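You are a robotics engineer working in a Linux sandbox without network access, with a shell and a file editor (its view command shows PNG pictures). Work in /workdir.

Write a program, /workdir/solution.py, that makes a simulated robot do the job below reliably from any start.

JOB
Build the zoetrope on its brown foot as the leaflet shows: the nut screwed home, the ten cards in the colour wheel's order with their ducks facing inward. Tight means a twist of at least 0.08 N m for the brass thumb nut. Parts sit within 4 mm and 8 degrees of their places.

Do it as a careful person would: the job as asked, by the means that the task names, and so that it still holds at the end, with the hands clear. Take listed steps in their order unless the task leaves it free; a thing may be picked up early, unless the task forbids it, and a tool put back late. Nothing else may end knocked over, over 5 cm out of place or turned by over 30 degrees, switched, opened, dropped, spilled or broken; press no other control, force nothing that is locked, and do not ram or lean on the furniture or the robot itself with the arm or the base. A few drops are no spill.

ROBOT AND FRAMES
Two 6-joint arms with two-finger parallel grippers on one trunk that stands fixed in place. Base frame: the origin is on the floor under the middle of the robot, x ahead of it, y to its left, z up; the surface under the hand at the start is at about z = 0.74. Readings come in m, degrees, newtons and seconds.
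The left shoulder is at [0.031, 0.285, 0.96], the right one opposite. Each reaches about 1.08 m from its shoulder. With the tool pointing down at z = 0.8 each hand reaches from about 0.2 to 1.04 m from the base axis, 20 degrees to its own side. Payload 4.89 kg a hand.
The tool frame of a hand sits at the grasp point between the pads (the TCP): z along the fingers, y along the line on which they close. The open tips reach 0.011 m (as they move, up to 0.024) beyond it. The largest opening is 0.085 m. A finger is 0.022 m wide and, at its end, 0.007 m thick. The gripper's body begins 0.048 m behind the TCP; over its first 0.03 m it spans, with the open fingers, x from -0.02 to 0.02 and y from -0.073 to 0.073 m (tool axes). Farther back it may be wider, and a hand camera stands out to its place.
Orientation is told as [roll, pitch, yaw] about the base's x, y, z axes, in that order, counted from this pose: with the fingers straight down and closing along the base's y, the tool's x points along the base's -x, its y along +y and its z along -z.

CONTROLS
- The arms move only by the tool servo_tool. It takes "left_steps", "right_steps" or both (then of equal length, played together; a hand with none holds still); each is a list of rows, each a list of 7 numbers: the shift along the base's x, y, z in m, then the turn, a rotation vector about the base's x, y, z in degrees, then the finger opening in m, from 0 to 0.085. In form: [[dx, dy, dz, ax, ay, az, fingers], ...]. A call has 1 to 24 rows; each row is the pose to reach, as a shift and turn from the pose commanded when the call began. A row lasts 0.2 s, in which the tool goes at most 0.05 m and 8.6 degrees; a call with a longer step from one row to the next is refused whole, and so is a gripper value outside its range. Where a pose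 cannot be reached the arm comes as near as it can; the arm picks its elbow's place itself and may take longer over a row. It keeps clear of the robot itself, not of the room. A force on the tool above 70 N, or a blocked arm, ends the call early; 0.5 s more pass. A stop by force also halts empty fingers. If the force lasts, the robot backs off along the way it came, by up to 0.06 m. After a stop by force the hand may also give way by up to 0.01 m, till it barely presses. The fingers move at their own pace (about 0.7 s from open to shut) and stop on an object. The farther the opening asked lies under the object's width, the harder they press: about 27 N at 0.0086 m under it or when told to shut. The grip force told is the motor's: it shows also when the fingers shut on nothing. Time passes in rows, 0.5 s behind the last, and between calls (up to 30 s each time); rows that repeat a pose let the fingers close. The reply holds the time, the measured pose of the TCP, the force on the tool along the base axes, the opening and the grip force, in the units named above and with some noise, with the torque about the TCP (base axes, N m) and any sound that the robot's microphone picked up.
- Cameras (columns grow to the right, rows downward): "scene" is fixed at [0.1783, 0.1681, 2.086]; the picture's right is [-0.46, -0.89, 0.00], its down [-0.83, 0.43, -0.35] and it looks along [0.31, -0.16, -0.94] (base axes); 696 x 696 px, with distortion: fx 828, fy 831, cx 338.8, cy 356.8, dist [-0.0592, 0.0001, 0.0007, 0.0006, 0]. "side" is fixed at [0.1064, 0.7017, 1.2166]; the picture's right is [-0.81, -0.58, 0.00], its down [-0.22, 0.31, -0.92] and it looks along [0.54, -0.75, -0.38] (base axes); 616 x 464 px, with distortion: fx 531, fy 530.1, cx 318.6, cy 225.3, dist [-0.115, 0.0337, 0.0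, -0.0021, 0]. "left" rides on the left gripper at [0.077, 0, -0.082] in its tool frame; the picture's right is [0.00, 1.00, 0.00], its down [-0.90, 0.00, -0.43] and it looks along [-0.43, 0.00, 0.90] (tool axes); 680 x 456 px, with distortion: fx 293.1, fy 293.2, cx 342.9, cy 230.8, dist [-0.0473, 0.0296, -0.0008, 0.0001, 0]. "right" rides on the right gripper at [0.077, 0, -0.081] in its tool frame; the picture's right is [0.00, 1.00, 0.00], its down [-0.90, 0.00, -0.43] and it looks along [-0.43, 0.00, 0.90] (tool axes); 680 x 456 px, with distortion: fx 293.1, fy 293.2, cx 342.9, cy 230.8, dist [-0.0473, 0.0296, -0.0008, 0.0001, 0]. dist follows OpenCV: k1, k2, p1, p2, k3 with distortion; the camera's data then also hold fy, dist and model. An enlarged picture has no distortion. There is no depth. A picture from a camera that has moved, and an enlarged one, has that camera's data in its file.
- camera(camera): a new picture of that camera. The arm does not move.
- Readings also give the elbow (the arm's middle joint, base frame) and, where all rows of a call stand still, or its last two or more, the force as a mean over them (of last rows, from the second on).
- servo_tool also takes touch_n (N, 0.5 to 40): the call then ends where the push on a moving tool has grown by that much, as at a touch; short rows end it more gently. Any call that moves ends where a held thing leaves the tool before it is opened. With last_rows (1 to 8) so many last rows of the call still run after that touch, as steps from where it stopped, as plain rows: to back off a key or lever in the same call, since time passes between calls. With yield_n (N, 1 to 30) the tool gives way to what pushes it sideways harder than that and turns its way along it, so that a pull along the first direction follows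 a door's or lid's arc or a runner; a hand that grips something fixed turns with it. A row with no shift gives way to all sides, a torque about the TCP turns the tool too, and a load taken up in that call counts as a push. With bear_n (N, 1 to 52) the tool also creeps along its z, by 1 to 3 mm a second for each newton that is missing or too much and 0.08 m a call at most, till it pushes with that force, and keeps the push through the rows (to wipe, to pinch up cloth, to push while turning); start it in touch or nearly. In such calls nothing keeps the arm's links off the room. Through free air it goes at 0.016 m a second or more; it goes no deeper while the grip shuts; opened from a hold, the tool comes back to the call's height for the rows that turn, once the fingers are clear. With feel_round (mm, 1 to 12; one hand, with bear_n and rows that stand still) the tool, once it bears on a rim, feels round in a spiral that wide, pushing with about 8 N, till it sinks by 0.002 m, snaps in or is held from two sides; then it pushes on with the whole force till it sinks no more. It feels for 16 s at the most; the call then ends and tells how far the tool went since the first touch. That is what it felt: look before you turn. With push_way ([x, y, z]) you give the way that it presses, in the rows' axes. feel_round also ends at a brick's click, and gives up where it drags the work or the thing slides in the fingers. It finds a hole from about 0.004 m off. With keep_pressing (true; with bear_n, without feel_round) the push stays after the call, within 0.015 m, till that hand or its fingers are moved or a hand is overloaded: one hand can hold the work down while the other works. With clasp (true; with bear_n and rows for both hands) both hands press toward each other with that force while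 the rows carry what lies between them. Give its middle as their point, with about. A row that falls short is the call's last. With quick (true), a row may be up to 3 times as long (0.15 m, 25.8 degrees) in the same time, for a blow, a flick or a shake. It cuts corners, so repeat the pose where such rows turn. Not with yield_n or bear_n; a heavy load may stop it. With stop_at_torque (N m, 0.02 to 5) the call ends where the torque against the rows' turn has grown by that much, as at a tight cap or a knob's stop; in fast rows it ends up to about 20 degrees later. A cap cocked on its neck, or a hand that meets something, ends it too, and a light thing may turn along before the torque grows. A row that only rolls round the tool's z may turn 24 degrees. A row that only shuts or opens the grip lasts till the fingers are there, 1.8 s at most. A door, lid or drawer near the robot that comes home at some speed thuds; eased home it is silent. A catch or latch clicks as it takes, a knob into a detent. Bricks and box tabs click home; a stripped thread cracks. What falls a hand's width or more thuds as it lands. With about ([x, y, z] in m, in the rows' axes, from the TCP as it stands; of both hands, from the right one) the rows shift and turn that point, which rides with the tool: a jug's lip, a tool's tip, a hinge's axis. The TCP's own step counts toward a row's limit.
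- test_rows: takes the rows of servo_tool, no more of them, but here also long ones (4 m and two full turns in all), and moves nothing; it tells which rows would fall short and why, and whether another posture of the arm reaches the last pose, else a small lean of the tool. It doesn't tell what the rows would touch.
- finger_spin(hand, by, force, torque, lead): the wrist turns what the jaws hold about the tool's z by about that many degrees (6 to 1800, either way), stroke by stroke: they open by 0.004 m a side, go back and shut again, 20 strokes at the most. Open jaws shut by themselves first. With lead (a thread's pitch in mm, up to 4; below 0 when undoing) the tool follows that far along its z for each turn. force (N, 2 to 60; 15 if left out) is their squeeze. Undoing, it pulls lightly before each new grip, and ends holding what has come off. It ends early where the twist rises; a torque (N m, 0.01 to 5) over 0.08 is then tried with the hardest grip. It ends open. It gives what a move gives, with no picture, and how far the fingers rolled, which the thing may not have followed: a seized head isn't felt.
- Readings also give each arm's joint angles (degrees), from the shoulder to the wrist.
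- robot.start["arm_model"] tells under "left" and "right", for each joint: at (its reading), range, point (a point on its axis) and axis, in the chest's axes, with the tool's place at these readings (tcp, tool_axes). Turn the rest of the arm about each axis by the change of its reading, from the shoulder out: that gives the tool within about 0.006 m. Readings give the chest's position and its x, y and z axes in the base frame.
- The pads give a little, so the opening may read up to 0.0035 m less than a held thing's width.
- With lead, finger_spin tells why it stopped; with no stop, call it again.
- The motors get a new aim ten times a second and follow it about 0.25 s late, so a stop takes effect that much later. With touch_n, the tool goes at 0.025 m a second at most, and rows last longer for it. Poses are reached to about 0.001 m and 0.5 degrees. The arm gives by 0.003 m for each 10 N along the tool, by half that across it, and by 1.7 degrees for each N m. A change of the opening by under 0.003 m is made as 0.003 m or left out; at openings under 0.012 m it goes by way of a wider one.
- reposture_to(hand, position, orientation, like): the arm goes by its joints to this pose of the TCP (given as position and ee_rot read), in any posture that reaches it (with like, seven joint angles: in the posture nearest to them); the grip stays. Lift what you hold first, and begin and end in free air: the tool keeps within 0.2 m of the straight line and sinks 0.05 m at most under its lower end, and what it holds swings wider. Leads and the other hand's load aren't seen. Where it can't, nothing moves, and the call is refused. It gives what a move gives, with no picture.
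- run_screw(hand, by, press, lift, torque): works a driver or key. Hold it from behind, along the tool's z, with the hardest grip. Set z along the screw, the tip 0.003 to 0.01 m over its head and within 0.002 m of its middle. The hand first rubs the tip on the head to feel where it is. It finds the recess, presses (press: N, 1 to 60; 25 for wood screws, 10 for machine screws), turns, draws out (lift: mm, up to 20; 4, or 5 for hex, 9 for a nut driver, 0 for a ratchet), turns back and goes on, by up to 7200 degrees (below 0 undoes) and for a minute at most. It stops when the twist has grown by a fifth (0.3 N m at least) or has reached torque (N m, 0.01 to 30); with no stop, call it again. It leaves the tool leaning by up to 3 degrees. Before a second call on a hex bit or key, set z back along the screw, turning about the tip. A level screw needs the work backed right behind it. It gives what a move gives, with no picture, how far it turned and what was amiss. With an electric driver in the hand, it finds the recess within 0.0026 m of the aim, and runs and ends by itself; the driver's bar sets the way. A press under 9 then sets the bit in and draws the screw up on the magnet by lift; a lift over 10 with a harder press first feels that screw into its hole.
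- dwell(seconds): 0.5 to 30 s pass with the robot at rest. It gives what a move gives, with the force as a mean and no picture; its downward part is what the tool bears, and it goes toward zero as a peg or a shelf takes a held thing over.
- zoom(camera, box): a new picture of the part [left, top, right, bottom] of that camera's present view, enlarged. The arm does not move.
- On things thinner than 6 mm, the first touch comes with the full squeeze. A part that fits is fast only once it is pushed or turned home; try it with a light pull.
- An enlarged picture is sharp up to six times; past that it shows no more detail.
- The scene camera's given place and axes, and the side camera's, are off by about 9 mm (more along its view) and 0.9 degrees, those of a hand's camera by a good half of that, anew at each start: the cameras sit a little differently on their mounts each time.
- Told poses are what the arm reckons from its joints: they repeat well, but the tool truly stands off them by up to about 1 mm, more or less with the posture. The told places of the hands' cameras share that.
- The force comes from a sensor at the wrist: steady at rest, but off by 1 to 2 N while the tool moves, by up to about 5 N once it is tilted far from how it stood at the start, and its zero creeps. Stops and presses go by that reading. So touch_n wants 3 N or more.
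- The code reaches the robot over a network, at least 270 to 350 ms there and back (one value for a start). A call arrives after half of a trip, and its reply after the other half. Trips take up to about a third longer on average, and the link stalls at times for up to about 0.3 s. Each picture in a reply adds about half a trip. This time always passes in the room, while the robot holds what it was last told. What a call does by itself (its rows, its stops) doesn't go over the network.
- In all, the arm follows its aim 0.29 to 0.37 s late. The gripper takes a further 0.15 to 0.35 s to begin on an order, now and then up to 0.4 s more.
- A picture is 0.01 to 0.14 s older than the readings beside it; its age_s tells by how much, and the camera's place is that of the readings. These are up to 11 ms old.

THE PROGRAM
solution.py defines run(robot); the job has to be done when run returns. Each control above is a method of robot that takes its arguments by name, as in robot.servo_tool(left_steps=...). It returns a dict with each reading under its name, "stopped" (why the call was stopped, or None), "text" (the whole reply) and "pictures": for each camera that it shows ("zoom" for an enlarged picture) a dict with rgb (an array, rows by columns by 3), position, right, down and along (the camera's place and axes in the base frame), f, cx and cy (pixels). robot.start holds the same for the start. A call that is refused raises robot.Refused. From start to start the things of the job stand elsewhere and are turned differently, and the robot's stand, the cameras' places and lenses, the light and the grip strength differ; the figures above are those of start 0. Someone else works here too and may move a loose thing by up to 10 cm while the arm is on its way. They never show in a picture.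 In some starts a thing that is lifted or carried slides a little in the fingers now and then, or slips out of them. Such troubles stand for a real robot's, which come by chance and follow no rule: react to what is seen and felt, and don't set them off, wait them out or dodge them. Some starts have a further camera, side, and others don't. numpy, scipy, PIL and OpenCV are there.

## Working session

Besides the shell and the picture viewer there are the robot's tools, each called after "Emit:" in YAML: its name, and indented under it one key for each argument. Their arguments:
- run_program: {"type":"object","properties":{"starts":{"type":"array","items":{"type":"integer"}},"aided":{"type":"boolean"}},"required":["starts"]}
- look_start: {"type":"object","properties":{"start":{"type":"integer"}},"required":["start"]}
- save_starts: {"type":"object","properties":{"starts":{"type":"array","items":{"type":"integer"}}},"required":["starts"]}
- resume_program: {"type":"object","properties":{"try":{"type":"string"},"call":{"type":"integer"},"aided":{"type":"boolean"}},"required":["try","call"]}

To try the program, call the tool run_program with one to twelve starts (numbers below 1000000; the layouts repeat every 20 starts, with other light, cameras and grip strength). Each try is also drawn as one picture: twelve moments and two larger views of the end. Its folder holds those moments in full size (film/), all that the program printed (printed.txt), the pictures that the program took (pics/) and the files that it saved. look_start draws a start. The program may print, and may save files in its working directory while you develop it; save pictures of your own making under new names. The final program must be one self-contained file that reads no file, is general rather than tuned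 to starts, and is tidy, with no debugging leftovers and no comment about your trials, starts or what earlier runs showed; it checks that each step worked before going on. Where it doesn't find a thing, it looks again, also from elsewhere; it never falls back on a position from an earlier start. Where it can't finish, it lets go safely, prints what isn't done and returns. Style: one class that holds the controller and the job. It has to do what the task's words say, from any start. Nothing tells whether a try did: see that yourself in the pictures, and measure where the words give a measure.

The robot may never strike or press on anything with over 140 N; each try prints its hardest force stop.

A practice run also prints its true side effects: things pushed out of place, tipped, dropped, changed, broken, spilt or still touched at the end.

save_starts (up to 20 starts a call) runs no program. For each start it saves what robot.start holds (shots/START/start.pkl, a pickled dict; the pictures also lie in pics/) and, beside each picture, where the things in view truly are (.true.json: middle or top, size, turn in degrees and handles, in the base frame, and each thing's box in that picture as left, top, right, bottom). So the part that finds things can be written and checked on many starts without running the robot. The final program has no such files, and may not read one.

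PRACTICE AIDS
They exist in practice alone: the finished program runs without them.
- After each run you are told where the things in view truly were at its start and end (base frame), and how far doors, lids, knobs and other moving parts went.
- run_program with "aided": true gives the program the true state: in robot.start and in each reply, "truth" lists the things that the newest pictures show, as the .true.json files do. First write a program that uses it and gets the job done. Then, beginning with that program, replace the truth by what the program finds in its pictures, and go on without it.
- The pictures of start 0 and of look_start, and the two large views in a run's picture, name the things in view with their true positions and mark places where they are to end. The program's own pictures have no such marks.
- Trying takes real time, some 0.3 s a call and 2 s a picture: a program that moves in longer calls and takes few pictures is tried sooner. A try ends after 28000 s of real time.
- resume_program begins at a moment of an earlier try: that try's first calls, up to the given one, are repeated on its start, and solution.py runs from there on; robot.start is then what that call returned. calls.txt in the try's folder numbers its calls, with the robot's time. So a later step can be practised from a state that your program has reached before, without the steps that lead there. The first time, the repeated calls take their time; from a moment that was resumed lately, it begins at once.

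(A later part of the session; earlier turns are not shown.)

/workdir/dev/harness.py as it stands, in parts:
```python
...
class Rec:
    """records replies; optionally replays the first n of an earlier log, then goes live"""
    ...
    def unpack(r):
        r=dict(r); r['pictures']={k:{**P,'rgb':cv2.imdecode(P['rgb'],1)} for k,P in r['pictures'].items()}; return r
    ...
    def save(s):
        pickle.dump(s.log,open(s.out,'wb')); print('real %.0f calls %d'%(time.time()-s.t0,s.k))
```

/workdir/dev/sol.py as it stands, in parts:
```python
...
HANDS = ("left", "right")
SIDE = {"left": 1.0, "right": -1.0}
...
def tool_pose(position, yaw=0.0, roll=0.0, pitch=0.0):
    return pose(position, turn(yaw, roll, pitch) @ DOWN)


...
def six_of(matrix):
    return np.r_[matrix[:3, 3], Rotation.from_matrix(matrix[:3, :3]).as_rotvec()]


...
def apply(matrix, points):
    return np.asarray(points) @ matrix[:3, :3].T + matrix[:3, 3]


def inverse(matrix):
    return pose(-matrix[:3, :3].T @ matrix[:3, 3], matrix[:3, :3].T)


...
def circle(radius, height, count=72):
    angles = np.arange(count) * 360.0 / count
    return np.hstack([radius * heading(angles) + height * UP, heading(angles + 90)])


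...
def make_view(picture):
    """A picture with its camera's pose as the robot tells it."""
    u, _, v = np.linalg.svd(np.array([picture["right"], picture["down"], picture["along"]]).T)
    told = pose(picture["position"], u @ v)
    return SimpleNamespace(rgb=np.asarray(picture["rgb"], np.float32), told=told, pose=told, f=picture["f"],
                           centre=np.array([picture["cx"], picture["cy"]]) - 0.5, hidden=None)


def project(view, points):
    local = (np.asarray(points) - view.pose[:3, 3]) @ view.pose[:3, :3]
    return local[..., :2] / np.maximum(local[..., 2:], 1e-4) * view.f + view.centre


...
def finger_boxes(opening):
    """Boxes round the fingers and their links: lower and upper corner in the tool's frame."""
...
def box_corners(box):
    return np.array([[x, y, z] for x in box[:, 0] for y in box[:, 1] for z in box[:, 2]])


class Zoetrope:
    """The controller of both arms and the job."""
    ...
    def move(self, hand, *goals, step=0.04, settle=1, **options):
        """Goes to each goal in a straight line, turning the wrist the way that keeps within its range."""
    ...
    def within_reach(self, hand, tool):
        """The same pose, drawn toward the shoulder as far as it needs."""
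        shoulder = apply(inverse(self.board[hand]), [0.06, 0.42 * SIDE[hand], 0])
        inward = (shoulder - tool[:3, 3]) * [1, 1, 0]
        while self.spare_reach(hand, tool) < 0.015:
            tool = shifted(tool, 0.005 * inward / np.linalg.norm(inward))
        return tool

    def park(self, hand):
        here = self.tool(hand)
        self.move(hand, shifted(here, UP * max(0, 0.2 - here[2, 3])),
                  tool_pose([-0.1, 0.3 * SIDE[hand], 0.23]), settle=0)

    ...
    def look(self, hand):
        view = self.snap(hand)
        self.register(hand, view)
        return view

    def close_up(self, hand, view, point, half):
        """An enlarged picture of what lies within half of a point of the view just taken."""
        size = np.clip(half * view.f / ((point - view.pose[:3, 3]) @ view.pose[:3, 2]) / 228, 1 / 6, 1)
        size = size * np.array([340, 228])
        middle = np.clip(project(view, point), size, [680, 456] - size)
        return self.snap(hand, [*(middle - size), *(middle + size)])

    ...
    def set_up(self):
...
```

```bash
cd /workdir; cat > solution.py <<'E'
import sys, traceback
sys.path.insert(0,'/workdir/dev')
from sol import *
from harness import Rec
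import pickle
np.set_printoptions(precision=4,suppress=True,linewidth=170)
def run(robot):
    r=Rec(robot); z=Zoetrope(r); out=[]
    def keep(tag,h,v): out.append((tag,h,r.k,v.pose,v.tool,dict(r.truth)))
    try:
        z.set_up()
        for h in HANDS: print(h,six_of(inverse(z.told_mount[h])@z.mount[h])*1000,six_of(z.board[h]))
        print(z.residual[:-6].reshape(-1,6).round(1))
        C=np.array(r.truth['zoetrope foot']['centre'])+[0.06,0,0]; C[2]=0.756
        for h in HANDS:
            z.move(h,z.within_reach(h,tool_pose([0.08,0.2*SIDE[h],0.24]))); keep('survey',h,z.look(h))
            for n in ('drum band','drum disc','bearing bead','thick washer','brass thumb nut','zoetrope foot'):
                p=np.array(r.truth[n]['centre'])-C
                if (p[1]>0)!=(h=='left') and 'foot' not in n: continue
                if 'foot' in n: p[2]=0.101
                t=z.within_reach(h,tool_pose([p[0]+(0.077 if 'foot' in n else 0.02),p[1],0.15]))
                z.move(h,t,settle=2); v=z.look(h); keep(n,h,v)
                keep(n+' zoom',h,z.close_up(h,v,p,0.1 if 'drum' in n else 0.015 if 'foot' in n else 0.03))
            if h=='left':
                z.move(h,tool_pose([-0.04,0.33,0.18])); keep('wheel',h,z.look(h))
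            else:
                z.move(h,tool_pose([-0.12,-0.235,0.18])); keep('rack',h,z.look(h))
            z.park(h)
    except Exception: traceback.print_exc()
    pickle.dump((out,[(v.pose,v.tool) for v in z.survey]),open('views.pkl','wb')); r.save()
E
```

```text
(no output)
```

Emit:
run_program:
  starts: [101,102,103,104,105,108,110,112,114,116,118,119]
  aided: true

```text
start 101: the program ran to its end; ended at 102 s after 60 calls; force stops 0; side effects: none; picture: runs/010_start101/film.png
truly, at the start (base frame, m): bearing bead middle [0.838, 0.204, 0.763], turned 125.0 degrees; drum disc middle [0.565, 0.216, 0.776], turned -74.0 degrees; picture card middle [0.73, -0.14, 0.796], turned -90.0 degrees; picture card middle [0.58, -0.26, 0.796], turned -90.0 degrees; picture card middle [0.73, -0.26, 0.796], turned -90.0 degrees; picture card middle [0.58, -0.14, 0.796], turned -90.0 degrees; picture card middle [0.655, -0.23, 0.796], turned -90.0 degrees; picture card middle [0.655, -0.11, 0.796], turned -90.0 degrees; picture card middle [0.73, -0.2, 0.796], turned -90.0 degrees; picture card middle [0.58, -0.2, 0.796], turned -90.0 degrees; picture card middle [0.655, -0.17, 0.796], turned -90.0 degrees; picture card middle [0.655, -0.29, 0.796], turned -90.0 degrees; drum band middle [0.817, 0.346, 0.768], turned 2.0 degrees; thick washer middle [0.81, 0.063, 0.76], turned 99.0 degrees; brass thumb nut middle [0.831, 0.142, 0.763], turned -67.0 degrees; zoetrope foot middle [0.62, 0.035, 0.807], turned -90.0 degrees
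truly, at the end (base frame, m): bearing bead middle [0.838, 0.204, 0.763], turned 125.0 degrees; drum disc middle [0.565, 0.216, 0.776], turned -74.0 degrees; picture card middle [0.73, -0.14, 0.796], turned -90.0 degrees; picture card middle [0.58, -0.26, 0.796], turned -90.0 degrees; picture card middle [0.73, -0.26, 0.796], turned -90.0 degrees; picture card middle [0.58, -0.14, 0.796], turned -90.0 degrees; picture card middle [0.655, -0.23, 0.796], turned -90.0 degrees; picture card middle [0.655, -0.11, 0.796], turned -90.0 degrees; picture card middle [0.73, -0.2, 0.796], turned -90.0 degrees; picture card middle [0.58, -0.2, 0.796], turned -90.0 degrees; picture card middle [0.655, -0.17, 0.796], turned -90.0 degrees; picture card middle [0.655, -0.29, 0.796], turned -90.0 degrees; drum band middle [0.817, 0.346, 0.768], turned 2.0 degrees; thick washer middle [0.81, 0.063, 0.76], turned 99.0 degrees; brass thumb nut middle [0.831, 0.142, 0.763], turned -67.0 degrees; orange t-shirt middle [0.694, 0.607, 0.778], its own corners (two of the hem, then the upper outer ends) [[0.65, 0.622, 0.745], [0.705, 0.625, 0.745], [0.793, 0.626, 0.745], [0.649, 0.555, 0.745]], the middle of its top edge [0.724, 0.605, 0.801], 19% lying open
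left [ 0.1407  1.0284 -2.2364 -0.6207 -6.8243 -4.1129] [ 0.6793  0.0346  0.7566  0.0006  0.0004 -0.0002]
right [ 2.0364 -0.0847  7.4356 -3.8128 -3.2922  1.3072] [ 0.6806  0.0352  0.7558  0.0008 -0.0005 -0.    ]
[[ 0.7 -1.3 -1.3 -1.1 -0.5 -0. ]
 [-0.4  0.3 -0.2 -0.   0.4  0.6]
 [-0.4  0.   0.4  0.2  0.4 -0.3]
 [ 0.5 -0.   0.5  0.2 -0.1 -0.7]
 [-0.3  0.6  0.1  0.5 -0.1  0.3]]
real 82 calls 60

start 102: the program ran to its end; ended at 97 s after 60 calls; force stops 0; side effects: none; picture: runs/010_start102/film.png
truly, at the start (base frame, m): bearing bead middle [0.659, 0.122, 0.763], turned 154.0 degrees; drum disc middle [0.61, 0.23, 0.776], turned -90.0 degrees; picture card middle [0.73, -0.14, 0.796], turned -90.0 degrees; picture card middle [0.58, -0.26, 0.796], turned -90.0 degrees; picture card middle [0.73, -0.26, 0.796], turned -90.0 degrees; picture card middle [0.58, -0.14, 0.796], turned -90.0 degrees; picture card middle [0.655, -0.23, 0.796], turned -90.0 degrees; picture card middle [0.655, -0.11, 0.796], turned -90.0 degrees; picture card middle [0.73, -0.2, 0.796], turned -90.0 degrees; picture card middle [0.58, -0.2, 0.796], turned -90.0 degrees; picture card middle [0.655, -0.17, 0.796], turned -90.0 degrees; picture card middle [0.655, -0.29, 0.796], turned -90.0 degrees; drum band middle [0.83, 0.372, 0.766], turned -90.0 degrees; thick washer middle [0.821, 0.045, 0.76], turned -31.0 degrees; brass thumb nut middle [0.824, -0.095, 0.763], turned 81.0 degrees; zoetrope foot middle [0.62, 0.035, 0.807], turned -90.0 degrees
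truly, at the end (base frame, m): bearing bead middle [0.659, 0.122, 0.763], turned 154.0 degrees; drum disc middle [0.61, 0.23, 0.776], turned -90.0 degrees; picture card middle [0.73, -0.14, 0.796], turned -90.0 degrees; picture card middle [0.58, -0.26, 0.796], turned -90.0 degrees; picture card middle [0.73, -0.26, 0.796], turned -90.0 degrees; picture card middle [0.58, -0.14, 0.796], turned -90.0 degrees; picture card middle [0.655, -0.23, 0.796], turned -90.0 degrees; picture card middle [0.655, -0.11, 0.796], turned -90.0 degrees; picture card middle [0.73, -0.2, 0.796], turned -90.0 degrees; picture card middle [0.58, -0.2, 0.796], turned -90.0 degrees; picture card middle [0.655, -0.17, 0.796], turned -90.0 degrees; picture card middle [0.655, -0.29, 0.796], turned -90.0 degrees; drum band middle [0.83, 0.372, 0.766], turned -90.0 degrees; thick washer middle [0.821, 0.045, 0.76], turned -31.0 degrees; brass thumb nut middle [0.824, -0.095, 0.763], turned 81.0 degrees; orange t-shirt middle [0.694, 0.607, 0.778], its own corners (two of the hem, then the upper outer ends) [[0.65, 0.622, 0.745], [0.705, 0.625, 0.745], [0.793, 0.626, 0.745], [0.649, 0.555, 0.745]], the middle of its top edge [0.724, 0.605, 0.801], 19% lying open
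left [ 1.822  -0.523  -3.943  -5.1479 -5.8966 11.4942] [ 0.6792  0.0345  0.7569 -0.0021  0.001   0.0003]
right [-0.7511  0.2394 -6.3305 -9.7008 -5.0603  6.004 ] [ 0.6784  0.0341  0.7554 -0.0014  0.001   0.0016]
[[ 0.2 -0.3  0.4 -0.4 -0.4  0. ]
 [-0.1  0.   0.3  0.1  0.1  0.6]
 [ 0.1 -0.1  0.6  0.3  0.2 -0.5]
 [-0.2  0.4 -0.9  0.  -0.1 -0.1]
 [-0.   0.1 -0.6  0.1  0.1 -0.1]]
real 74 calls 60

start 103: the program ran to its end; ended at 102 s after 60 calls; force stops 0; side effects: none; picture: runs/010_start103/film.png
truly, at the start (base frame, m): bearing bead middle [0.911, 0.109, 0.763], turned -45.0 degrees; drum disc middle [0.71, 0.18, 0.776], turned -90.0 degrees; picture card middle [0.83, -0.19, 0.796], turned -90.0 degrees; picture card middle [0.68, -0.31, 0.796], turned -90.0 degrees; picture card middle [0.83, -0.31, 0.796], turned -90.0 degrees; picture card middle [0.68, -0.19, 0.796], turned -90.0 degrees; picture card middle [0.755, -0.28, 0.796], turned -90.0 degrees; picture card middle [0.755, -0.16, 0.796], turned -90.0 degrees; picture card middle [0.83, -0.25, 0.796], turned -90.0 degrees; picture card middle [0.68, -0.25, 0.796], turned -90.0 degrees; picture card middle [0.755, -0.22, 0.796], turned -90.0 degrees; picture card middle [0.755, -0.34, 0.796], turned -90.0 degrees; drum band middle [0.958, 0.313, 0.766], turned -32.0 degrees; thick washer middle [0.881, -0.217, 0.76], turned 27.0 degrees; brass thumb nut middle [0.841, 0.06, 0.763], turned 72.0 degrees; zoetrope foot middle [0.72, -0.015, 0.807], turned -90.0 degrees
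truly, at the end (base frame, m): bearing bead middle [0.911, 0.109, 0.763], turned -45.0 degrees; drum disc middle [0.71, 0.18, 0.776], turned -90.0 degrees; picture card middle [0.83, -0.19, 0.796], turned -90.0 degrees; picture card middle [0.68, -0.31, 0.796], turned -90.0 degrees; picture card middle [0.83, -0.31, 0.796], turned -90.0 degrees; picture card middle [0.68, -0.19, 0.796], turned -90.0 degrees; picture card middle [0.755, -0.28, 0.796], turned -90.0 degrees; picture card middle [0.755, -0.16, 0.796], turned -90.0 degrees; picture card middle [0.83, -0.25, 0.796], turned -90.0 degrees; picture card middle [0.68, -0.25, 0.796], turned -90.0 degrees; picture card middle [0.755, -0.22, 0.796], turned -90.0 degrees; picture card middle [0.755, -0.34, 0.796], turned -90.0 degrees; drum band middle [0.958, 0.313, 0.766], turned -32.0 degrees; thick washer middle [0.881, -0.217, 0.76], turned 27.0 degrees; brass thumb nut middle [0.841, 0.06, 0.763], turned 72.0 degrees; orange t-shirt middle [0.794, 0.557, 0.778], its own corners (two of the hem, then the upper outer ends) [[0.75, 0.572, 0.745], [0.805, 0.575, 0.745], [0.893, 0.576, 0.745], [0.749, 0.506, 0.745]], the middle of its top edge [0.823, 0.555, 0.801], 19% lying open
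left [-5.164  -5.2133  4.6434 10.4793  0.7871  6.9583] [ 0.7804 -0.0143  0.7566 -0.0005  0.0003  0.0018]
right [-1.402  -2.679  10.6905  1.0292 -5.6832  9.2022] [ 0.7789 -0.0136  0.7557 -0.0004 -0.0006  0.0025]
[[ 0.1  0.6 -0.5  0.1 -0.5 -0.2]
 [ 0.   0.2  0.  -0.2  0.4  0.2]
 [ 0.2 -0.6  0.4  0.2  0.3 -0.3]
 [-0.3 -0.2  0.5  0.   0.2  0. ]
 [-0.1  0.  -0.5 -0.2 -0.3  0.2]]
real 76 calls 60

start 104: the program ran to its end; ended at 97 s after 60 calls; force stops 0; side effects: none; picture: runs/010_start104/film.png
truly, at the start (base frame, m): bearing bead middle [0.869, 0.232, 0.763], turned 66.0 degrees; drum disc middle [0.667, 0.287, 0.776], turned 12.0 degrees; picture card middle [0.83, -0.09, 0.796], turned -90.0 degrees; picture card middle [0.68, -0.21, 0.796], turned -90.0 degrees; picture card middle [0.83, -0.21, 0.796], turned -90.0 degrees; picture card middle [0.68, -0.09, 0.796], turned -90.0 degrees; picture card middle [0.755, -0.18, 0.796], turned -90.0 degrees; picture card middle [0.755, -0.06, 0.796], turned -90.0 degrees; picture card middle [0.83, -0.15, 0.796], turned -90.0 degrees; picture card middle [0.68, -0.15, 0.796], turned -90.0 degrees; picture card middle [0.755, -0.12, 0.796], turned -90.0 degrees; picture card middle [0.755, -0.24, 0.796], turned -90.0 degrees; drum band middle [0.891, 0.417, 0.768], turned 103.0 degrees; thick washer middle [0.933, -0.035, 0.76], turned -44.0 degrees; brass thumb nut middle [0.927, 0.159, 0.763], turned -84.0 degrees; zoetrope foot middle [0.72, 0.085, 0.807], turned -90.0 degrees
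truly, at the end (base frame, m): bearing bead middle [0.869, 0.232, 0.763], turned 66.0 degrees; drum disc middle [0.667, 0.287, 0.776], turned 12.0 degrees; picture card middle [0.83, -0.09, 0.796], turned -90.0 degrees; picture card middle [0.68, -0.21, 0.796], turned -90.0 degrees; picture card middle [0.83, -0.21, 0.796], turned -90.0 degrees; picture card middle [0.68, -0.09, 0.796], turned -90.0 degrees; picture card middle [0.755, -0.18, 0.796], turned -90.0 degrees; picture card middle [0.755, -0.06, 0.796], turned -90.0 degrees; picture card middle [0.83, -0.15, 0.796], turned -90.0 degrees; picture card middle [0.68, -0.15, 0.796], turned -90.0 degrees; picture card middle [0.755, -0.12, 0.796], turned -90.0 degrees; picture card middle [0.755, -0.24, 0.796], turned -90.0 degrees; drum band middle [0.891, 0.417, 0.768], turned 103.0 degrees; thick washer middle [0.933, -0.035, 0.76], turned -44.0 degrees; brass thumb nut middle [0.927, 0.159, 0.763], turned -84.0 degrees; orange t-shirt middle [0.794, 0.657, 0.778], its own corners (two of the hem, then the upper outer ends) [[0.75, 0.672, 0.745], [0.805, 0.675, 0.745], [0.893, 0.676, 0.745], [0.749, 0.605, 0.745]], the middle of its top edge [0.824, 0.655, 0.801], 19% lying open
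left [ 6.7328  1.501  10.4301 -1.7391  3.8826 -5.1   ] [ 0.7811  0.0852  0.757   0.0002 -0.0018  0.0011]
right [-3.5243  4.7451  1.0673  3.8803  5.1328  3.0029] [ 0.7796  0.0854  0.7561  0.0003 -0.0013  0.0005]
[[-0.1 -0.1  0.1  0.1  0.  -0.1]
 [ 0.  -0.2 -0.5  0.   0.2  0.2]
 [-0.   0.4  0.2 -0.1  0.1 -0.1]
 [ 0.1 -0.3  0.2 -0.1 -0.1  0. ]
 [ 0.1  0.2 -0.   0.1 -0.2 -0.1]]
real 83 calls 60

start 105: the program ran to its end; ended at 103 s after 60 calls; force stops 0; side effects: none; picture: runs/010_start105/film.png
truly, at the start (base frame, m): bearing bead middle [0.838, -0.018, 0.763], turned -64.0 degrees; drum disc middle [0.677, 0.066, 0.776], turned 99.0 degrees; picture card middle [0.83, -0.29, 0.796], turned -90.0 degrees; picture card middle [0.68, -0.41, 0.796], turned -90.0 degrees; picture card middle [0.83, -0.41, 0.796], turned -90.0 degrees; picture card middle [0.68, -0.29, 0.796], turned -90.0 degrees; picture card middle [0.755, -0.38, 0.796], turned -90.0 degrees; picture card middle [0.755, -0.26, 0.796], turned -90.0 degrees; picture card middle [0.83, -0.35, 0.796], turned -90.0 degrees; picture card middle [0.68, -0.35, 0.796], turned -90.0 degrees; picture card middle [0.755, -0.32, 0.796], turned -90.0 degrees; picture card middle [0.755, -0.44, 0.796], turned -90.0 degrees; drum band middle [0.928, 0.227, 0.765], turned 142.0 degrees; thick washer middle [0.923, 0.0, 0.76], turned -156.0 degrees; brass thumb nut middle [0.931, -0.084, 0.763], turned -41.0 degrees; zoetrope foot middle [0.72, -0.115, 0.807], turned -90.0 degrees
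truly, at the end (base frame, m): bearing bead middle [0.838, -0.018, 0.763], turned -64.0 degrees; drum disc middle [0.677, 0.066, 0.776], turned 99.0 degrees; picture card middle [0.83, -0.29, 0.796], turned -90.0 degrees; picture card middle [0.68, -0.41, 0.796], turned -90.0 degrees; picture card middle [0.83, -0.41, 0.796], turned -90.0 degrees; picture card middle [0.68, -0.29, 0.796], turned -90.0 degrees; picture card middle [0.755, -0.38, 0.796], turned -90.0 degrees; picture card middle [0.755, -0.26, 0.796], turned -90.0 degrees; picture card middle [0.83, -0.35, 0.796], turned -90.0 degrees; picture card middle [0.68, -0.35, 0.796], turned -90.0 degrees; picture card middle [0.755, -0.32, 0.796], turned -90.0 degrees; picture card middle [0.755, -0.44, 0.796], turned -90.0 degrees; drum band middle [0.928, 0.227, 0.765], turned 142.0 degrees; thick washer middle [0.923, 0.0, 0.76], turned -156.0 degrees; brass thumb nut middle [0.931, -0.084, 0.763], turned -41.0 degrees; orange t-shirt middle [0.794, 0.457, 0.778], its own corners (two of the hem, then the upper outer ends) [[0.75, 0.472, 0.745], [0.805, 0.475, 0.745], [0.893, 0.476, 0.745], [0.749, 0.405, 0.745]], the middle of its top edge [0.824, 0.455, 0.801], 19% lying open
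left [ 1.2947  1.4463  7.3804  1.4544  4.0244 -4.894 ] [ 0.7801 -0.115   0.7569  0.0006 -0.001   0.0002]
right [-4.6235 -3.0368 -8.3236 -2.5402  7.3618 -1.3619] [ 0.7791 -0.1153  0.7556  0.0004 -0.0008  0.0006]
[[ 0.3 -0.  -0.3  0.5 -0.1 -0.2]
 [-0.3 -0.  -0.3 -0.2  0.3  0.4]
 [-0.3  0.2  0.2 -0.4  0.1 -0.2]
 [ 0.2 -0.6  0.7  0.1 -0.1  0.2]
 [ 0.2  0.4 -0.2  0.  -0.3 -0.1]]
real 88 calls 60

start 108: the program ran to its end; ended at 98 s after 60 calls; force stops 0; side effects: none; picture: runs/010_start108/film.png
truly, at the start (base frame, m): bearing bead middle [0.698, 0.154, 0.763], turned -46.0 degrees; drum disc middle [0.504, 0.213, 0.774], turned 118.0 degrees; picture card middle [0.73, -0.14, 0.796], turned -90.0 degrees; picture card middle [0.58, -0.26, 0.796], turned -90.0 degrees; picture card middle [0.73, -0.26, 0.796], turned -90.0 degrees; picture card middle [0.58, -0.14, 0.796], turned -90.0 degrees; picture card middle [0.655, -0.23, 0.796], turned -90.0 degrees; picture card middle [0.655, -0.11, 0.796], turned -90.0 degrees; picture card middle [0.73, -0.2, 0.796], turned -90.0 degrees; picture card middle [0.58, -0.2, 0.796], turned -90.0 degrees; picture card middle [0.655, -0.17, 0.796], turned -90.0 degrees; picture card middle [0.655, -0.29, 0.796], turned -90.0 degrees; drum band middle [0.76, 0.335, 0.768], turned -90.0 degrees; thick washer middle [0.817, -0.033, 0.76], turned 36.0 degrees; brass thumb nut middle [0.71, 0.226, 0.763], turned 162.0 degrees; zoetrope foot middle [0.62, 0.035, 0.807], turned -90.0 degrees
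truly, at the end (base frame, m): bearing bead middle [0.698, 0.154, 0.763], turned -46.0 degrees; drum disc middle [0.504, 0.213, 0.774], turned 118.0 degrees; picture card middle [0.73, -0.14, 0.796], turned -90.0 degrees; picture card middle [0.58, -0.26, 0.796], turned -90.0 degrees; picture card middle [0.73, -0.26, 0.796], turned -90.0 degrees; picture card middle [0.58, -0.14, 0.796], turned -90.0 degrees; picture card middle [0.655, -0.23, 0.796], turned -90.0 degrees; picture card middle [0.655, -0.11, 0.796], turned -90.0 degrees; picture card middle [0.73, -0.2, 0.796], turned -90.0 degrees; picture card middle [0.58, -0.2, 0.796], turned -90.0 degrees; picture card middle [0.655, -0.17, 0.796], turned -90.0 degrees; picture card middle [0.655, -0.29, 0.796], turned -90.0 degrees; drum band middle [0.76, 0.335, 0.768], turned -90.0 degrees; thick washer middle [0.817, -0.033, 0.76], turned 36.0 degrees; brass thumb nut middle [0.71, 0.226, 0.763], turned 162.0 degrees; orange t-shirt middle [0.694, 0.607, 0.778], its own corners (two of the hem, then the upper outer ends) [[0.65, 0.622, 0.745], [0.705, 0.625, 0.745], [0.793, 0.626, 0.745], [0.649, 0.556, 0.745]], the middle of its top edge [0.723, 0.605, 0.801], 19% lying open
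left [ 2.6504 -0.2553  3.1578 -4.8447 -5.6208 -2.924 ] [ 0.6806  0.0347  0.7563  0.     -0.0016  0.0017]
right [ -1.9041  -1.5829  11.4321 -10.9956   5.7354   4.2972] [0.6793 0.0361 0.7558 0.0011 0.0006 0.0018]
[[ 0.3  0.6 -0.6 -0.2 -0.3  0.1]
 [ 0.   1.   0.2 -0.   0.7  0.4]
 [ 0.1 -0.7  0.1  0.4 -0.4 -0.5]
 [-0.5 -0.2  0.3  0.1  0.2  0.1]
 [ 0.  -0.4 -0.1 -0.2 -0.1 -0.1]]
real 73 calls 60

start 110: the program ran to its end; ended at 97 s after 60 calls; force stops 0; side effects: none; picture: runs/010_start110/film.png
truly, at the start (base frame, m): bearing bead middle [0.925, 0.077, 0.763], turned 65.0 degrees; drum disc middle [0.654, 0.111, 0.776], turned 156.0 degrees; picture card middle [0.83, -0.24, 0.796], turned -90.0 degrees; picture card middle [0.68, -0.36, 0.796], turned -90.0 degrees; picture card middle [0.83, -0.36, 0.796], turned -90.0 degrees; picture card middle [0.68, -0.24, 0.796], turned -90.0 degrees; picture card middle [0.755, -0.33, 0.796], turned -90.0 degrees; picture card middle [0.755, -0.21, 0.796], turned -90.0 degrees; picture card middle [0.83, -0.3, 0.796], turned -90.0 degrees; picture card middle [0.68, -0.3, 0.796], turned -90.0 degrees; picture card middle [0.755, -0.27, 0.796], turned -90.0 degrees; picture card middle [0.755, -0.39, 0.796], turned -90.0 degrees; drum band middle [0.9, 0.256, 0.768], turned -13.0 degrees; thick washer middle [0.935, -0.242, 0.76], turned -62.0 degrees; brass thumb nut middle [0.934, 0.012, 0.763], turned -85.0 degrees; zoetrope foot middle [0.72, -0.065, 0.807], turned -90.0 degrees
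truly, at the end (base frame, m): bearing bead middle [0.925, 0.077, 0.763], turned 65.0 degrees; drum disc middle [0.654, 0.111, 0.776], turned 156.0 degrees; picture card middle [0.83, -0.24, 0.796], turned -90.0 degrees; picture card middle [0.68, -0.36, 0.796], turned -90.0 degrees; picture card middle [0.83, -0.36, 0.796], turned -90.0 degrees; picture card middle [0.68, -0.24, 0.796], turned -90.0 degrees; picture card middle [0.755, -0.33, 0.796], turned -90.0 degrees; picture card middle [0.755, -0.21, 0.796], turned -90.0 degrees; picture card middle [0.83, -0.3, 0.796], turned -90.0 degrees; picture card middle [0.68, -0.3, 0.796], turned -90.0 degrees; picture card middle [0.755, -0.27, 0.796], turned -90.0 degrees; picture card middle [0.755, -0.39, 0.796], turned -90.0 degrees; drum band middle [0.9, 0.256, 0.768], turned -13.0 degrees; thick washer middle [0.935, -0.242, 0.76], turned -62.0 degrees; brass thumb nut middle [0.934, 0.012, 0.763], turned -85.0 degrees; orange t-shirt middle [0.794, 0.507, 0.778], its own corners (two of the hem, then the upper outer ends) [[0.75, 0.522, 0.745], [0.805, 0.525, 0.745], [0.893, 0.526, 0.745], [0.749, 0.455, 0.745]], the middle of its top edge [0.824, 0.505, 0.801], 19% lying open
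left [ 2.829  -0.1855  3.2172 -0.2296  1.8255 -5.7337] [ 0.7803 -0.0653  0.7564  0.0009 -0.0002  0.0003]
right [-0.9969  1.4718 -0.7209  0.8994 -3.5051 -2.6728] [ 0.7791 -0.0647  0.7555  0.001   0.0024  0.0003]
[[ 0.3  0.3  0.4  0.5 -0.   0.1]
 [-0.3 -0.1 -0.4 -0.3  0.4  0.2]
 [-0.2 -0.2  0.8 -0.3 -0.1 -0.5]
 [-0.1 -0.5  0.   0.1 -0.2  0.1]
 [ 0.2  0.5 -0.9 -0.  -0.   0.1]]
real 83 calls 60

start 112: the program ran to its end; ended at 97 s after 60 calls; force stops 0; side effects: none; picture: runs/010_start112/film.png
truly, at the start (base frame, m): bearing bead middle [0.842, -0.056, 0.763], turned 94.0 degrees; drum disc middle [0.556, 0.232, 0.776], turned 73.0 degrees; picture card middle [0.73, -0.14, 0.796], turned -90.0 degrees; picture card middle [0.58, -0.26, 0.796], turned -90.0 degrees; picture card middle [0.73, -0.26, 0.796], turned -90.0 degrees; picture card middle [0.58, -0.14, 0.796], turned -90.0 degrees; picture card middle [0.655, -0.23, 0.796], turned -90.0 degrees; picture card middle [0.655, -0.11, 0.796], turned -90.0 degrees; picture card middle [0.73, -0.2, 0.796], turned -90.0 degrees; picture card middle [0.58, -0.2, 0.796], turned -90.0 degrees; picture card middle [0.655, -0.17, 0.796], turned -90.0 degrees; picture card middle [0.655, -0.29, 0.796], turned -90.0 degrees; drum band middle [0.76, 0.335, 0.768], turned -90.0 degrees; thick washer middle [0.731, -0.035, 0.76], turned 173.0 degrees; brass thumb nut middle [0.721, 0.164, 0.763], turned 37.0 degrees; zoetrope foot middle [0.62, 0.035, 0.807], turned -90.0 degrees
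truly, at the end (base frame, m): bearing bead middle [0.842, -0.056, 0.763], turned 94.0 degrees; drum disc middle [0.556, 0.232, 0.776], turned 73.0 degrees; picture card middle [0.73, -0.14, 0.796], turned -90.0 degrees; picture card middle [0.58, -0.26, 0.796], turned -90.0 degrees; picture card middle [0.73, -0.26, 0.796], turned -90.0 degrees; picture card middle [0.58, -0.14, 0.796], turned -90.0 degrees; picture card middle [0.655, -0.23, 0.796], turned -90.0 degrees; picture card middle [0.655, -0.11, 0.796], turned -90.0 degrees; picture card middle [0.73, -0.2, 0.796], turned -90.0 degrees; picture card middle [0.58, -0.2, 0.796], turned -90.0 degrees; picture card middle [0.655, -0.17, 0.796], turned -90.0 degrees; picture card middle [0.655, -0.29, 0.796], turned -90.0 degrees; drum band middle [0.76, 0.335, 0.768], turned -90.0 degrees; thick washer middle [0.731, -0.035, 0.76], turned 173.0 degrees; brass thumb nut middle [0.721, 0.164, 0.763], turned 37.0 degrees; orange t-shirt middle [0.694, 0.607, 0.778], its own corners (two of the hem, then the upper outer ends) [[0.65, 0.622, 0.745], [0.705, 0.625, 0.745], [0.793, 0.626, 0.745], [0.649, 0.555, 0.745]], the middle of its top edge [0.724, 0.605, 0.801], 19% lying open
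left [ 1.281  -2.2951 -7.0437  2.3108  0.1399 -0.0804] [ 0.679   0.0345  0.7562 -0.0012  0.0014  0.0002]
right [-3.1284  0.8846 -3.325   0.2646 10.8939 -8.3804] [ 0.6789  0.0332  0.7541 -0.0017  0.0021 -0.0012]
[[-0.5 -0.7 -0.9 -0.6 -0.1 -0.1]
 [-0.1 -0.1  1.   0.3  0.3  0.7]
 [-0.   0.3  0.  -0.2  0.  -0.4]
 [ 0.5  0.2 -0.5 -0.1 -0.2 -0.2]
 [ 0.1  0.1  0.5  0.6 -0.1  0.3]]
real 81 calls 60

start 114: the program ran to its end; ended at 99 s after 60 calls; force stops 0; side effects: none; picture: runs/010_start114/film.png
truly, at the start (base frame, m): bearing bead middle [0.679, -0.046, 0.763], turned 43.0 degrees; drum disc middle [0.505, 0.194, 0.776], turned -122.0 degrees; picture card middle [0.68, -0.19, 0.796], turned -90.0 degrees; picture card middle [0.53, -0.31, 0.796], turned -90.0 degrees; picture card middle [0.68, -0.31, 0.796], turned -90.0 degrees; picture card middle [0.53, -0.19, 0.796], turned -90.0 degrees; picture card middle [0.605, -0.28, 0.796], turned -90.0 degrees; picture card middle [0.605, -0.16, 0.796], turned -90.0 degrees; picture card middle [0.68, -0.25, 0.796], turned -90.0 degrees; picture card middle [0.53, -0.25, 0.796], turned -90.0 degrees; picture card middle [0.605, -0.22, 0.796], turned -90.0 degrees; picture card middle [0.605, -0.34, 0.796], turned -90.0 degrees; drum band middle [0.765, 0.329, 0.766], turned -60.0 degrees; thick washer middle [0.663, 0.074, 0.76], turned 68.0 degrees; brass thumb nut middle [0.765, -0.227, 0.763], turned 83.0 degrees; zoetrope foot middle [0.57, -0.015, 0.807], turned -90.0 degrees
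truly, at the end (base frame, m): bearing bead middle [0.679, -0.046, 0.763], turned 43.0 degrees; drum disc middle [0.505, 0.194, 0.776], turned -122.0 degrees; picture card middle [0.68, -0.19, 0.796], turned -90.0 degrees; picture card middle [0.53, -0.31, 0.796], turned -90.0 degrees; picture card middle [0.68, -0.31, 0.796], turned -90.0 degrees; picture card middle [0.53, -0.19, 0.796], turned -90.0 degrees; picture card middle [0.605, -0.28, 0.796], turned -90.0 degrees; picture card middle [0.605, -0.16, 0.796], turned -90.0 degrees; picture card middle [0.68, -0.25, 0.796], turned -90.0 degrees; picture card middle [0.53, -0.25, 0.796], turned -90.0 degrees; picture card middle [0.605, -0.22, 0.796], turned -90.0 degrees; picture card middle [0.605, -0.34, 0.796], turned -90.0 degrees; drum band middle [0.765, 0.329, 0.766], turned -60.0 degrees; thick washer middle [0.663, 0.074, 0.76], turned 68.0 degrees; brass thumb nut middle [0.765, -0.227, 0.763], turned 83.0 degrees; orange t-shirt middle [0.644, 0.557, 0.778], its own corners (two of the hem, then the upper outer ends) [[0.6, 0.572, 0.745], [0.655, 0.575, 0.745], [0.743, 0.576, 0.745], [0.599, 0.506, 0.745]], the middle of its top edge [0.673, 0.555, 0.801], 19% lying open
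left [-1.2269 -2.0285 -3.4435 -2.8782  7.2829 -6.8771] [ 0.6299 -0.0151  0.7566 -0.0012  0.0011  0.0014]
right [-0.4472  1.1759  0.1915  4.6345  7.3021  5.1645] [ 0.629  -0.0152  0.7554 -0.0015  0.0007  0.001 ]
[[ 0.1 -0.8  0.5 -0.5 -0.5  0.1]
 [-0.3  0.1  0.9  0.2  0.1  0.5]
 [-0.2  0.2  0.   0.1  0.3 -0.6]
 [ 0.   0.1 -0.8  0.  -0.1 -0.1]
 [ 0.4  0.2 -0.6  0.1  0.1  0. ]]
real 83 calls 60

start 116: the program ran to its end; ended at 99 s after 60 calls; force stops 0; side effects: none; picture: runs/010_start116/film.png
truly, at the start (base frame, m): bearing bead middle [0.837, -0.064, 0.763], turned 9.0 degrees; drum disc middle [0.51, 0.131, 0.775], turned -62.0 degrees; picture card middle [0.73, -0.24, 0.796], turned -90.0 degrees; picture card middle [0.58, -0.36, 0.796], turned -90.0 degrees; picture card middle [0.73, -0.36, 0.796], turned -90.0 degrees; picture card middle [0.58, -0.24, 0.796], turned -90.0 degrees; picture card middle [0.655, -0.33, 0.796], turned -90.0 degrees; picture card middle [0.655, -0.21, 0.796], turned -90.0 degrees; picture card middle [0.73, -0.3, 0.796], turned -90.0 degrees; picture card middle [0.58, -0.3, 0.796], turned -90.0 degrees; picture card middle [0.655, -0.27, 0.796], turned -90.0 degrees; picture card middle [0.655, -0.39, 0.796], turned -90.0 degrees; drum band middle [0.787, 0.268, 0.768], turned 51.0 degrees; thick washer middle [0.744, -0.141, 0.76], turned 110.0 degrees; brass thumb nut middle [0.822, 0.058, 0.763], turned 46.0 degrees; zoetrope foot middle [0.62, -0.065, 0.807], turned -90.0 degrees
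truly, at the end (base frame, m): bearing bead middle [0.837, -0.064, 0.763], turned 9.0 degrees; drum disc middle [0.51, 0.131, 0.775], turned -62.0 degrees; picture card middle [0.73, -0.24, 0.796], turned -90.0 degrees; picture card middle [0.58, -0.36, 0.796], turned -90.0 degrees; picture card middle [0.73, -0.36, 0.796], turned -90.0 degrees; picture card middle [0.58, -0.24, 0.796], turned -90.0 degrees; picture card middle [0.655, -0.33, 0.796], turned -90.0 degrees; picture card middle [0.655, -0.21, 0.796], turned -90.0 degrees; picture card middle [0.73, -0.3, 0.796], turned -90.0 degrees; picture card middle [0.58, -0.3, 0.796], turned -90.0 degrees; picture card middle [0.655, -0.27, 0.796], turned -90.0 degrees; picture card middle [0.655, -0.39, 0.796], turned -90.0 degrees; drum band middle [0.787, 0.268, 0.768], turned 51.0 degrees; thick washer middle [0.744, -0.141, 0.76], turned 110.0 degrees; brass thumb nut middle [0.822, 0.058, 0.763], turned 46.0 degrees; orange t-shirt middle [0.694, 0.507, 0.778], its own corners (two of the hem, then the upper outer ends) [[0.65, 0.522, 0.745], [0.705, 0.525, 0.745], [0.793, 0.526, 0.745], [0.649, 0.456, 0.745]], the middle of its top edge [0.723, 0.505, 0.801], 19% lying open
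left [ 0.3011 -0.6983  1.4123 -4.1711  4.229   1.7154] [ 0.6805 -0.0655  0.757  -0.0003 -0.0019  0.0008]
right [ 2.3113 -3.9038 -2.0031  2.1751 -3.5571 -7.1262] [ 0.6819 -0.0646  0.7561  0.0002 -0.0043  0.0004]
[[ 0.7  0.4 -0.3 -0.5 -0.6 -0. ]
 [-0.5  0.1 -0.1  0.   0.1  0.3]
 [-0.6 -0.3 -0.3 -0.   0.5  0. ]
 [ 0.2 -0.5  0.9  0.2 -0.  -0.2]
 [ 0.1  0.2  0.   0.2  0.  -0. ]]
real 70 calls 60

start 118: the program ran to its end; ended at 102 s after 60 calls; force stops 0; side effects: none; picture: runs/010_start118/film.png
truly, at the start (base frame, m): bearing bead middle [0.951, 0.074, 0.763], turned -139.0 degrees; drum disc middle [0.657, 0.133, 0.775], turned -98.0 degrees; picture card middle [0.88, -0.24, 0.796], turned -90.0 degrees; picture card middle [0.73, -0.36, 0.796], turned -90.0 degrees; picture card middle [0.88, -0.36, 0.796], turned -90.0 degrees; picture card middle [0.73, -0.24, 0.796], turned -90.0 degrees; picture card middle [0.805, -0.33, 0.796], turned -90.0 degrees; picture card middle [0.805, -0.21, 0.796], turned -90.0 degrees; picture card middle [0.88, -0.3, 0.796], turned -90.0 degrees; picture card middle [0.73, -0.3, 0.796], turned -90.0 degrees; picture card middle [0.805, -0.27, 0.796], turned -90.0 degrees; picture card middle [0.805, -0.39, 0.796], turned -90.0 degrees; drum band middle [0.98, 0.261, 0.768], turned 65.0 degrees; thick washer middle [0.9, 0.081, 0.76], turned 88.0 degrees; brass thumb nut middle [0.915, -0.14, 0.763], turned 139.0 degrees; zoetrope foot middle [0.77, -0.065, 0.807], turned -90.0 degrees
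truly, at the end (base frame, m): bearing bead middle [0.951, 0.074, 0.763], turned -139.0 degrees; drum disc middle [0.657, 0.133, 0.775], turned -98.0 degrees; picture card middle [0.88, -0.24, 0.796], turned -90.0 degrees; picture card middle [0.73, -0.36, 0.796], turned -90.0 degrees; picture card middle [0.88, -0.36, 0.796], turned -90.0 degrees; picture card middle [0.73, -0.24, 0.796], turned -90.0 degrees; picture card middle [0.805, -0.33, 0.796], turned -90.0 degrees; picture card middle [0.805, -0.21, 0.796], turned -90.0 degrees; picture card middle [0.88, -0.3, 0.796], turned -90.0 degrees; picture card middle [0.73, -0.3, 0.796], turned -90.0 degrees; picture card middle [0.805, -0.27, 0.796], turned -90.0 degrees; picture card middle [0.805, -0.39, 0.796], turned -90.0 degrees; drum band middle [0.98, 0.261, 0.768], turned 65.0 degrees; thick washer middle [0.9, 0.081, 0.76], turned 88.0 degrees; brass thumb nut middle [0.915, -0.14, 0.763], turned 139.0 degrees; orange t-shirt middle [0.844, 0.507, 0.778], its own corners (two of the hem, then the upper outer ends) [[0.8, 0.522, 0.745], [0.855, 0.525, 0.745], [0.943, 0.526, 0.745], [0.799, 0.455, 0.745]], the middle of its top edge [0.874, 0.505, 0.801], 19% lying open
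left [ 0.8072  0.8654  8.6498 -1.9883 -1.4124 -8.7162] [ 0.8296 -0.0656  0.7563  0.0003  0.0006  0.0006]
right [ 1.3677  3.8773  9.5008 -6.8794 -3.0228 -0.691 ] [ 0.8308 -0.0651  0.7555  0.0001 -0.0003  0.0009]
[[ 0.6 -0.  -0.  -0.4 -0.5 -0. ]
 [-0.5 -0.  -0.2 -0.   0.4  0.3]
 [-0.4 -0.3 -0.1  0.   0.3 -0.1]
 [ 0.4  0.1 -0.   0.  -0.2 -0.3]
 [-0.1  0.3  0.3  0.4 -0.   0.1]]
real 85 calls 60

start 119: the program ran to its end; ended at 105 s after 60 calls; force stops 0; side effects: none; picture: runs/010_start119/film.png
truly, at the start (base frame, m): bearing bead middle [0.836, 0.054, 0.763], turned -143.0 degrees; drum disc middle [0.605, 0.126, 0.776], turned -42.0 degrees; picture card middle [0.78, -0.24, 0.796], turned -90.0 degrees; picture card middle [0.63, -0.36, 0.796], turned -90.0 degrees; picture card middle [0.78, -0.36, 0.796], turned -90.0 degrees; picture card middle [0.63, -0.24, 0.796], turned -90.0 degrees; picture card middle [0.705, -0.33, 0.796], turned -90.0 degrees; picture card middle [0.705, -0.21, 0.796], turned -90.0 degrees; picture card middle [0.78, -0.3, 0.796], turned -90.0 degrees; picture card middle [0.63, -0.3, 0.796], turned -90.0 degrees; picture card middle [0.705, -0.27, 0.796], turned -90.0 degrees; picture card middle [0.705, -0.39, 0.796], turned -90.0 degrees; drum band middle [0.9, 0.261, 0.767], turned -101.0 degrees; thick washer middle [0.865, -0.088, 0.76], turned 144.0 degrees; brass thumb nut middle [0.78, -0.142, 0.763], turned 0.0 degrees; zoetrope foot middle [0.67, -0.065, 0.807], turned -90.0 degrees
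truly, at the end (base frame, m): bearing bead middle [0.836, 0.054, 0.763], turned -143.0 degrees; drum disc middle [0.605, 0.126, 0.776], turned -42.0 degrees; picture card middle [0.78, -0.24, 0.796], turned -90.0 degrees; picture card middle [0.63, -0.36, 0.796], turned -90.0 degrees; picture card middle [0.78, -0.36, 0.796], turned -90.0 degrees; picture card middle [0.63, -0.24, 0.796], turned -90.0 degrees; picture card middle [0.705, -0.33, 0.796], turned -90.0 degrees; picture card middle [0.705, -0.21, 0.796], turned -90.0 degrees; picture card middle [0.78, -0.3, 0.796], turned -90.0 degrees; picture card middle [0.63, -0.3, 0.796], turned -90.0 degrees; picture card middle [0.705, -0.27, 0.796], turned -90.0 degrees; picture card middle [0.705, -0.39, 0.796], turned -90.0 degrees; drum band middle [0.9, 0.261, 0.767], turned -101.0 degrees; thick washer middle [0.865, -0.088, 0.76], turned 144.0 degrees; brass thumb nut middle [0.78, -0.142, 0.763], turned 0.0 degrees; orange t-shirt middle [0.744, 0.507, 0.778], its own corners (two of the hem, then the upper outer ends) [[0.7, 0.522, 0.745], [0.755, 0.525, 0.745], [0.843, 0.526, 0.745], [0.699, 0.456, 0.745]], the middle of its top edge [0.773, 0.505, 0.801], 19% lying open
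left [ 0.3215  1.105  -0.2138  3.6937 -1.2874  5.8263] [ 0.7298 -0.0648  0.7565 -0.001   0.001   0.0016]
right [-5.9496  2.2083 -6.7973  3.3887 -4.8465 -5.9396] [ 0.7293 -0.0654  0.7555 -0.0005 -0.0005  0.0006]
[[-0.2 -0.4  0.3 -0.2 -0.4 -0.1]
 [ 0.1  0.6 -0.1 -0.1 -0.1  0.5]
 [ 0.  -0.3  0.2  0.2  0.2 -0.2]
 [ 0.1  0.  -0.6  0.1  0.2  0.1]
 [ 0.1  0.1  0.2 -0.1  0.2 -0.1]]
real 84 calls 60
```

```bash
cd /workdir/dev; cat > data.py <<'E'
import pickle,glob,sys
from sol import *
from harness import Rec
np.set_printoptions(precision=4,suppress=True,linewidth=170)
def save(n,im): cv2.imwrite(n,np.clip(np.nan_to_num(im),0,255).astype(np.uint8)[...,::-1])
def tile(ims,cols,name='m.jpg'):
    h=max(i.shape[0] for i in ims); w=max(i.shape[1] for i in ims); M=np.zeros(((len(ims)+cols-1)//cols*h,cols*w,3),np.float32)
    for k,i in enumerate(ims): M[k//cols*h:k//cols*h+i.shape[0],k%cols*w:k%cols*w+i.shape[1]]=i if i.ndim==3 else i[...,None]
    save('/workdir/dev/'+name,M)
def small(im,s): return cv2.resize(np.nan_to_num(im),None,fx=s,fy=s,interpolation=cv2.INTER_AREA if s<1 else cv2.INTER_CUBIC)
def load(d):
    L=pickle.load(open(d+'/log.pkl','rb')); out,sv=pickle.load(open(d+'/views.pkl','rb')); V=[]
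    for tag,h,k,P,T,truth in out:
        v=make_view(Rec.unpack(L[k][2])['pictures']['zoom']); v.pose=P; v.tool=T; v.tag=tag; v.hand=h
        C=np.array(truth['zoetrope foot']['centre'])+[0.06,0,0]; C[2]=0.756
        v.truth={n:{**t,'p':np.array(t['centre'])-C} for n,t in truth.items() if 'centre' in t}
        w=[e[2][h+'_grip_width'] for e in L[:k] if h+'_grip_width' in e[2]][-1]
        v.hidden=np.zeros(v.rgb.shape[:2],np.float32)
        for box in finger_boxes(w):
            cv2.fillConvexPoly(v.hidden,cv2.convexHull(np.clip(project(v,apply(v.tool,box_corners(box))),-9999,9999).astype(np.int32)),1.0)
        V.append(v)
    return V
RUNS=sorted(glob.glob('/workdir/runs/010_*'))
def draw(v,outline,P,col=(255,0,0),im=None):
    im=v.rgb.copy() if im is None else im
    for u in project(v,apply(P,outline[:,:3])):
        if np.abs(u).max()<2000: cv2.circle(im,(int(round(u[0])),int(round(u[1]))),1,col,-1)
    return im
E
cat > t14.py <<'E'
from data import *
ims=[];im2=[]
for d in RUNS:
    V=load(d)
    for n in('bearing bead','thick washer','brass thumb nut','zoetrope foot'):
        for v in V:
            if v.tag==n+' zoom':
                c=project(v,v.truth[n]['p']*[1,1,0]+[0,0,0.101 if 'foot' in n else 0.007]).astype(int); im=cv2.getRectSubPix(v.rgb,(300,300),tuple(map(float,c))); ims.append(small(im,0.5))
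    v=[v for v in V if v.tag=='survey'][len(im2)%2]; im=v.rgb.copy(); im[cv2.morphologyEx(v.hidden,cv2.MORPH_GRADIENT,np.ones((3,3)))>0]=(0,255,0); im2.append(small(im,0.7))
tile(ims,10); tile(im2[:9],3,'m2.jpg')
E
python t14.py
```

```text
(no output)
```

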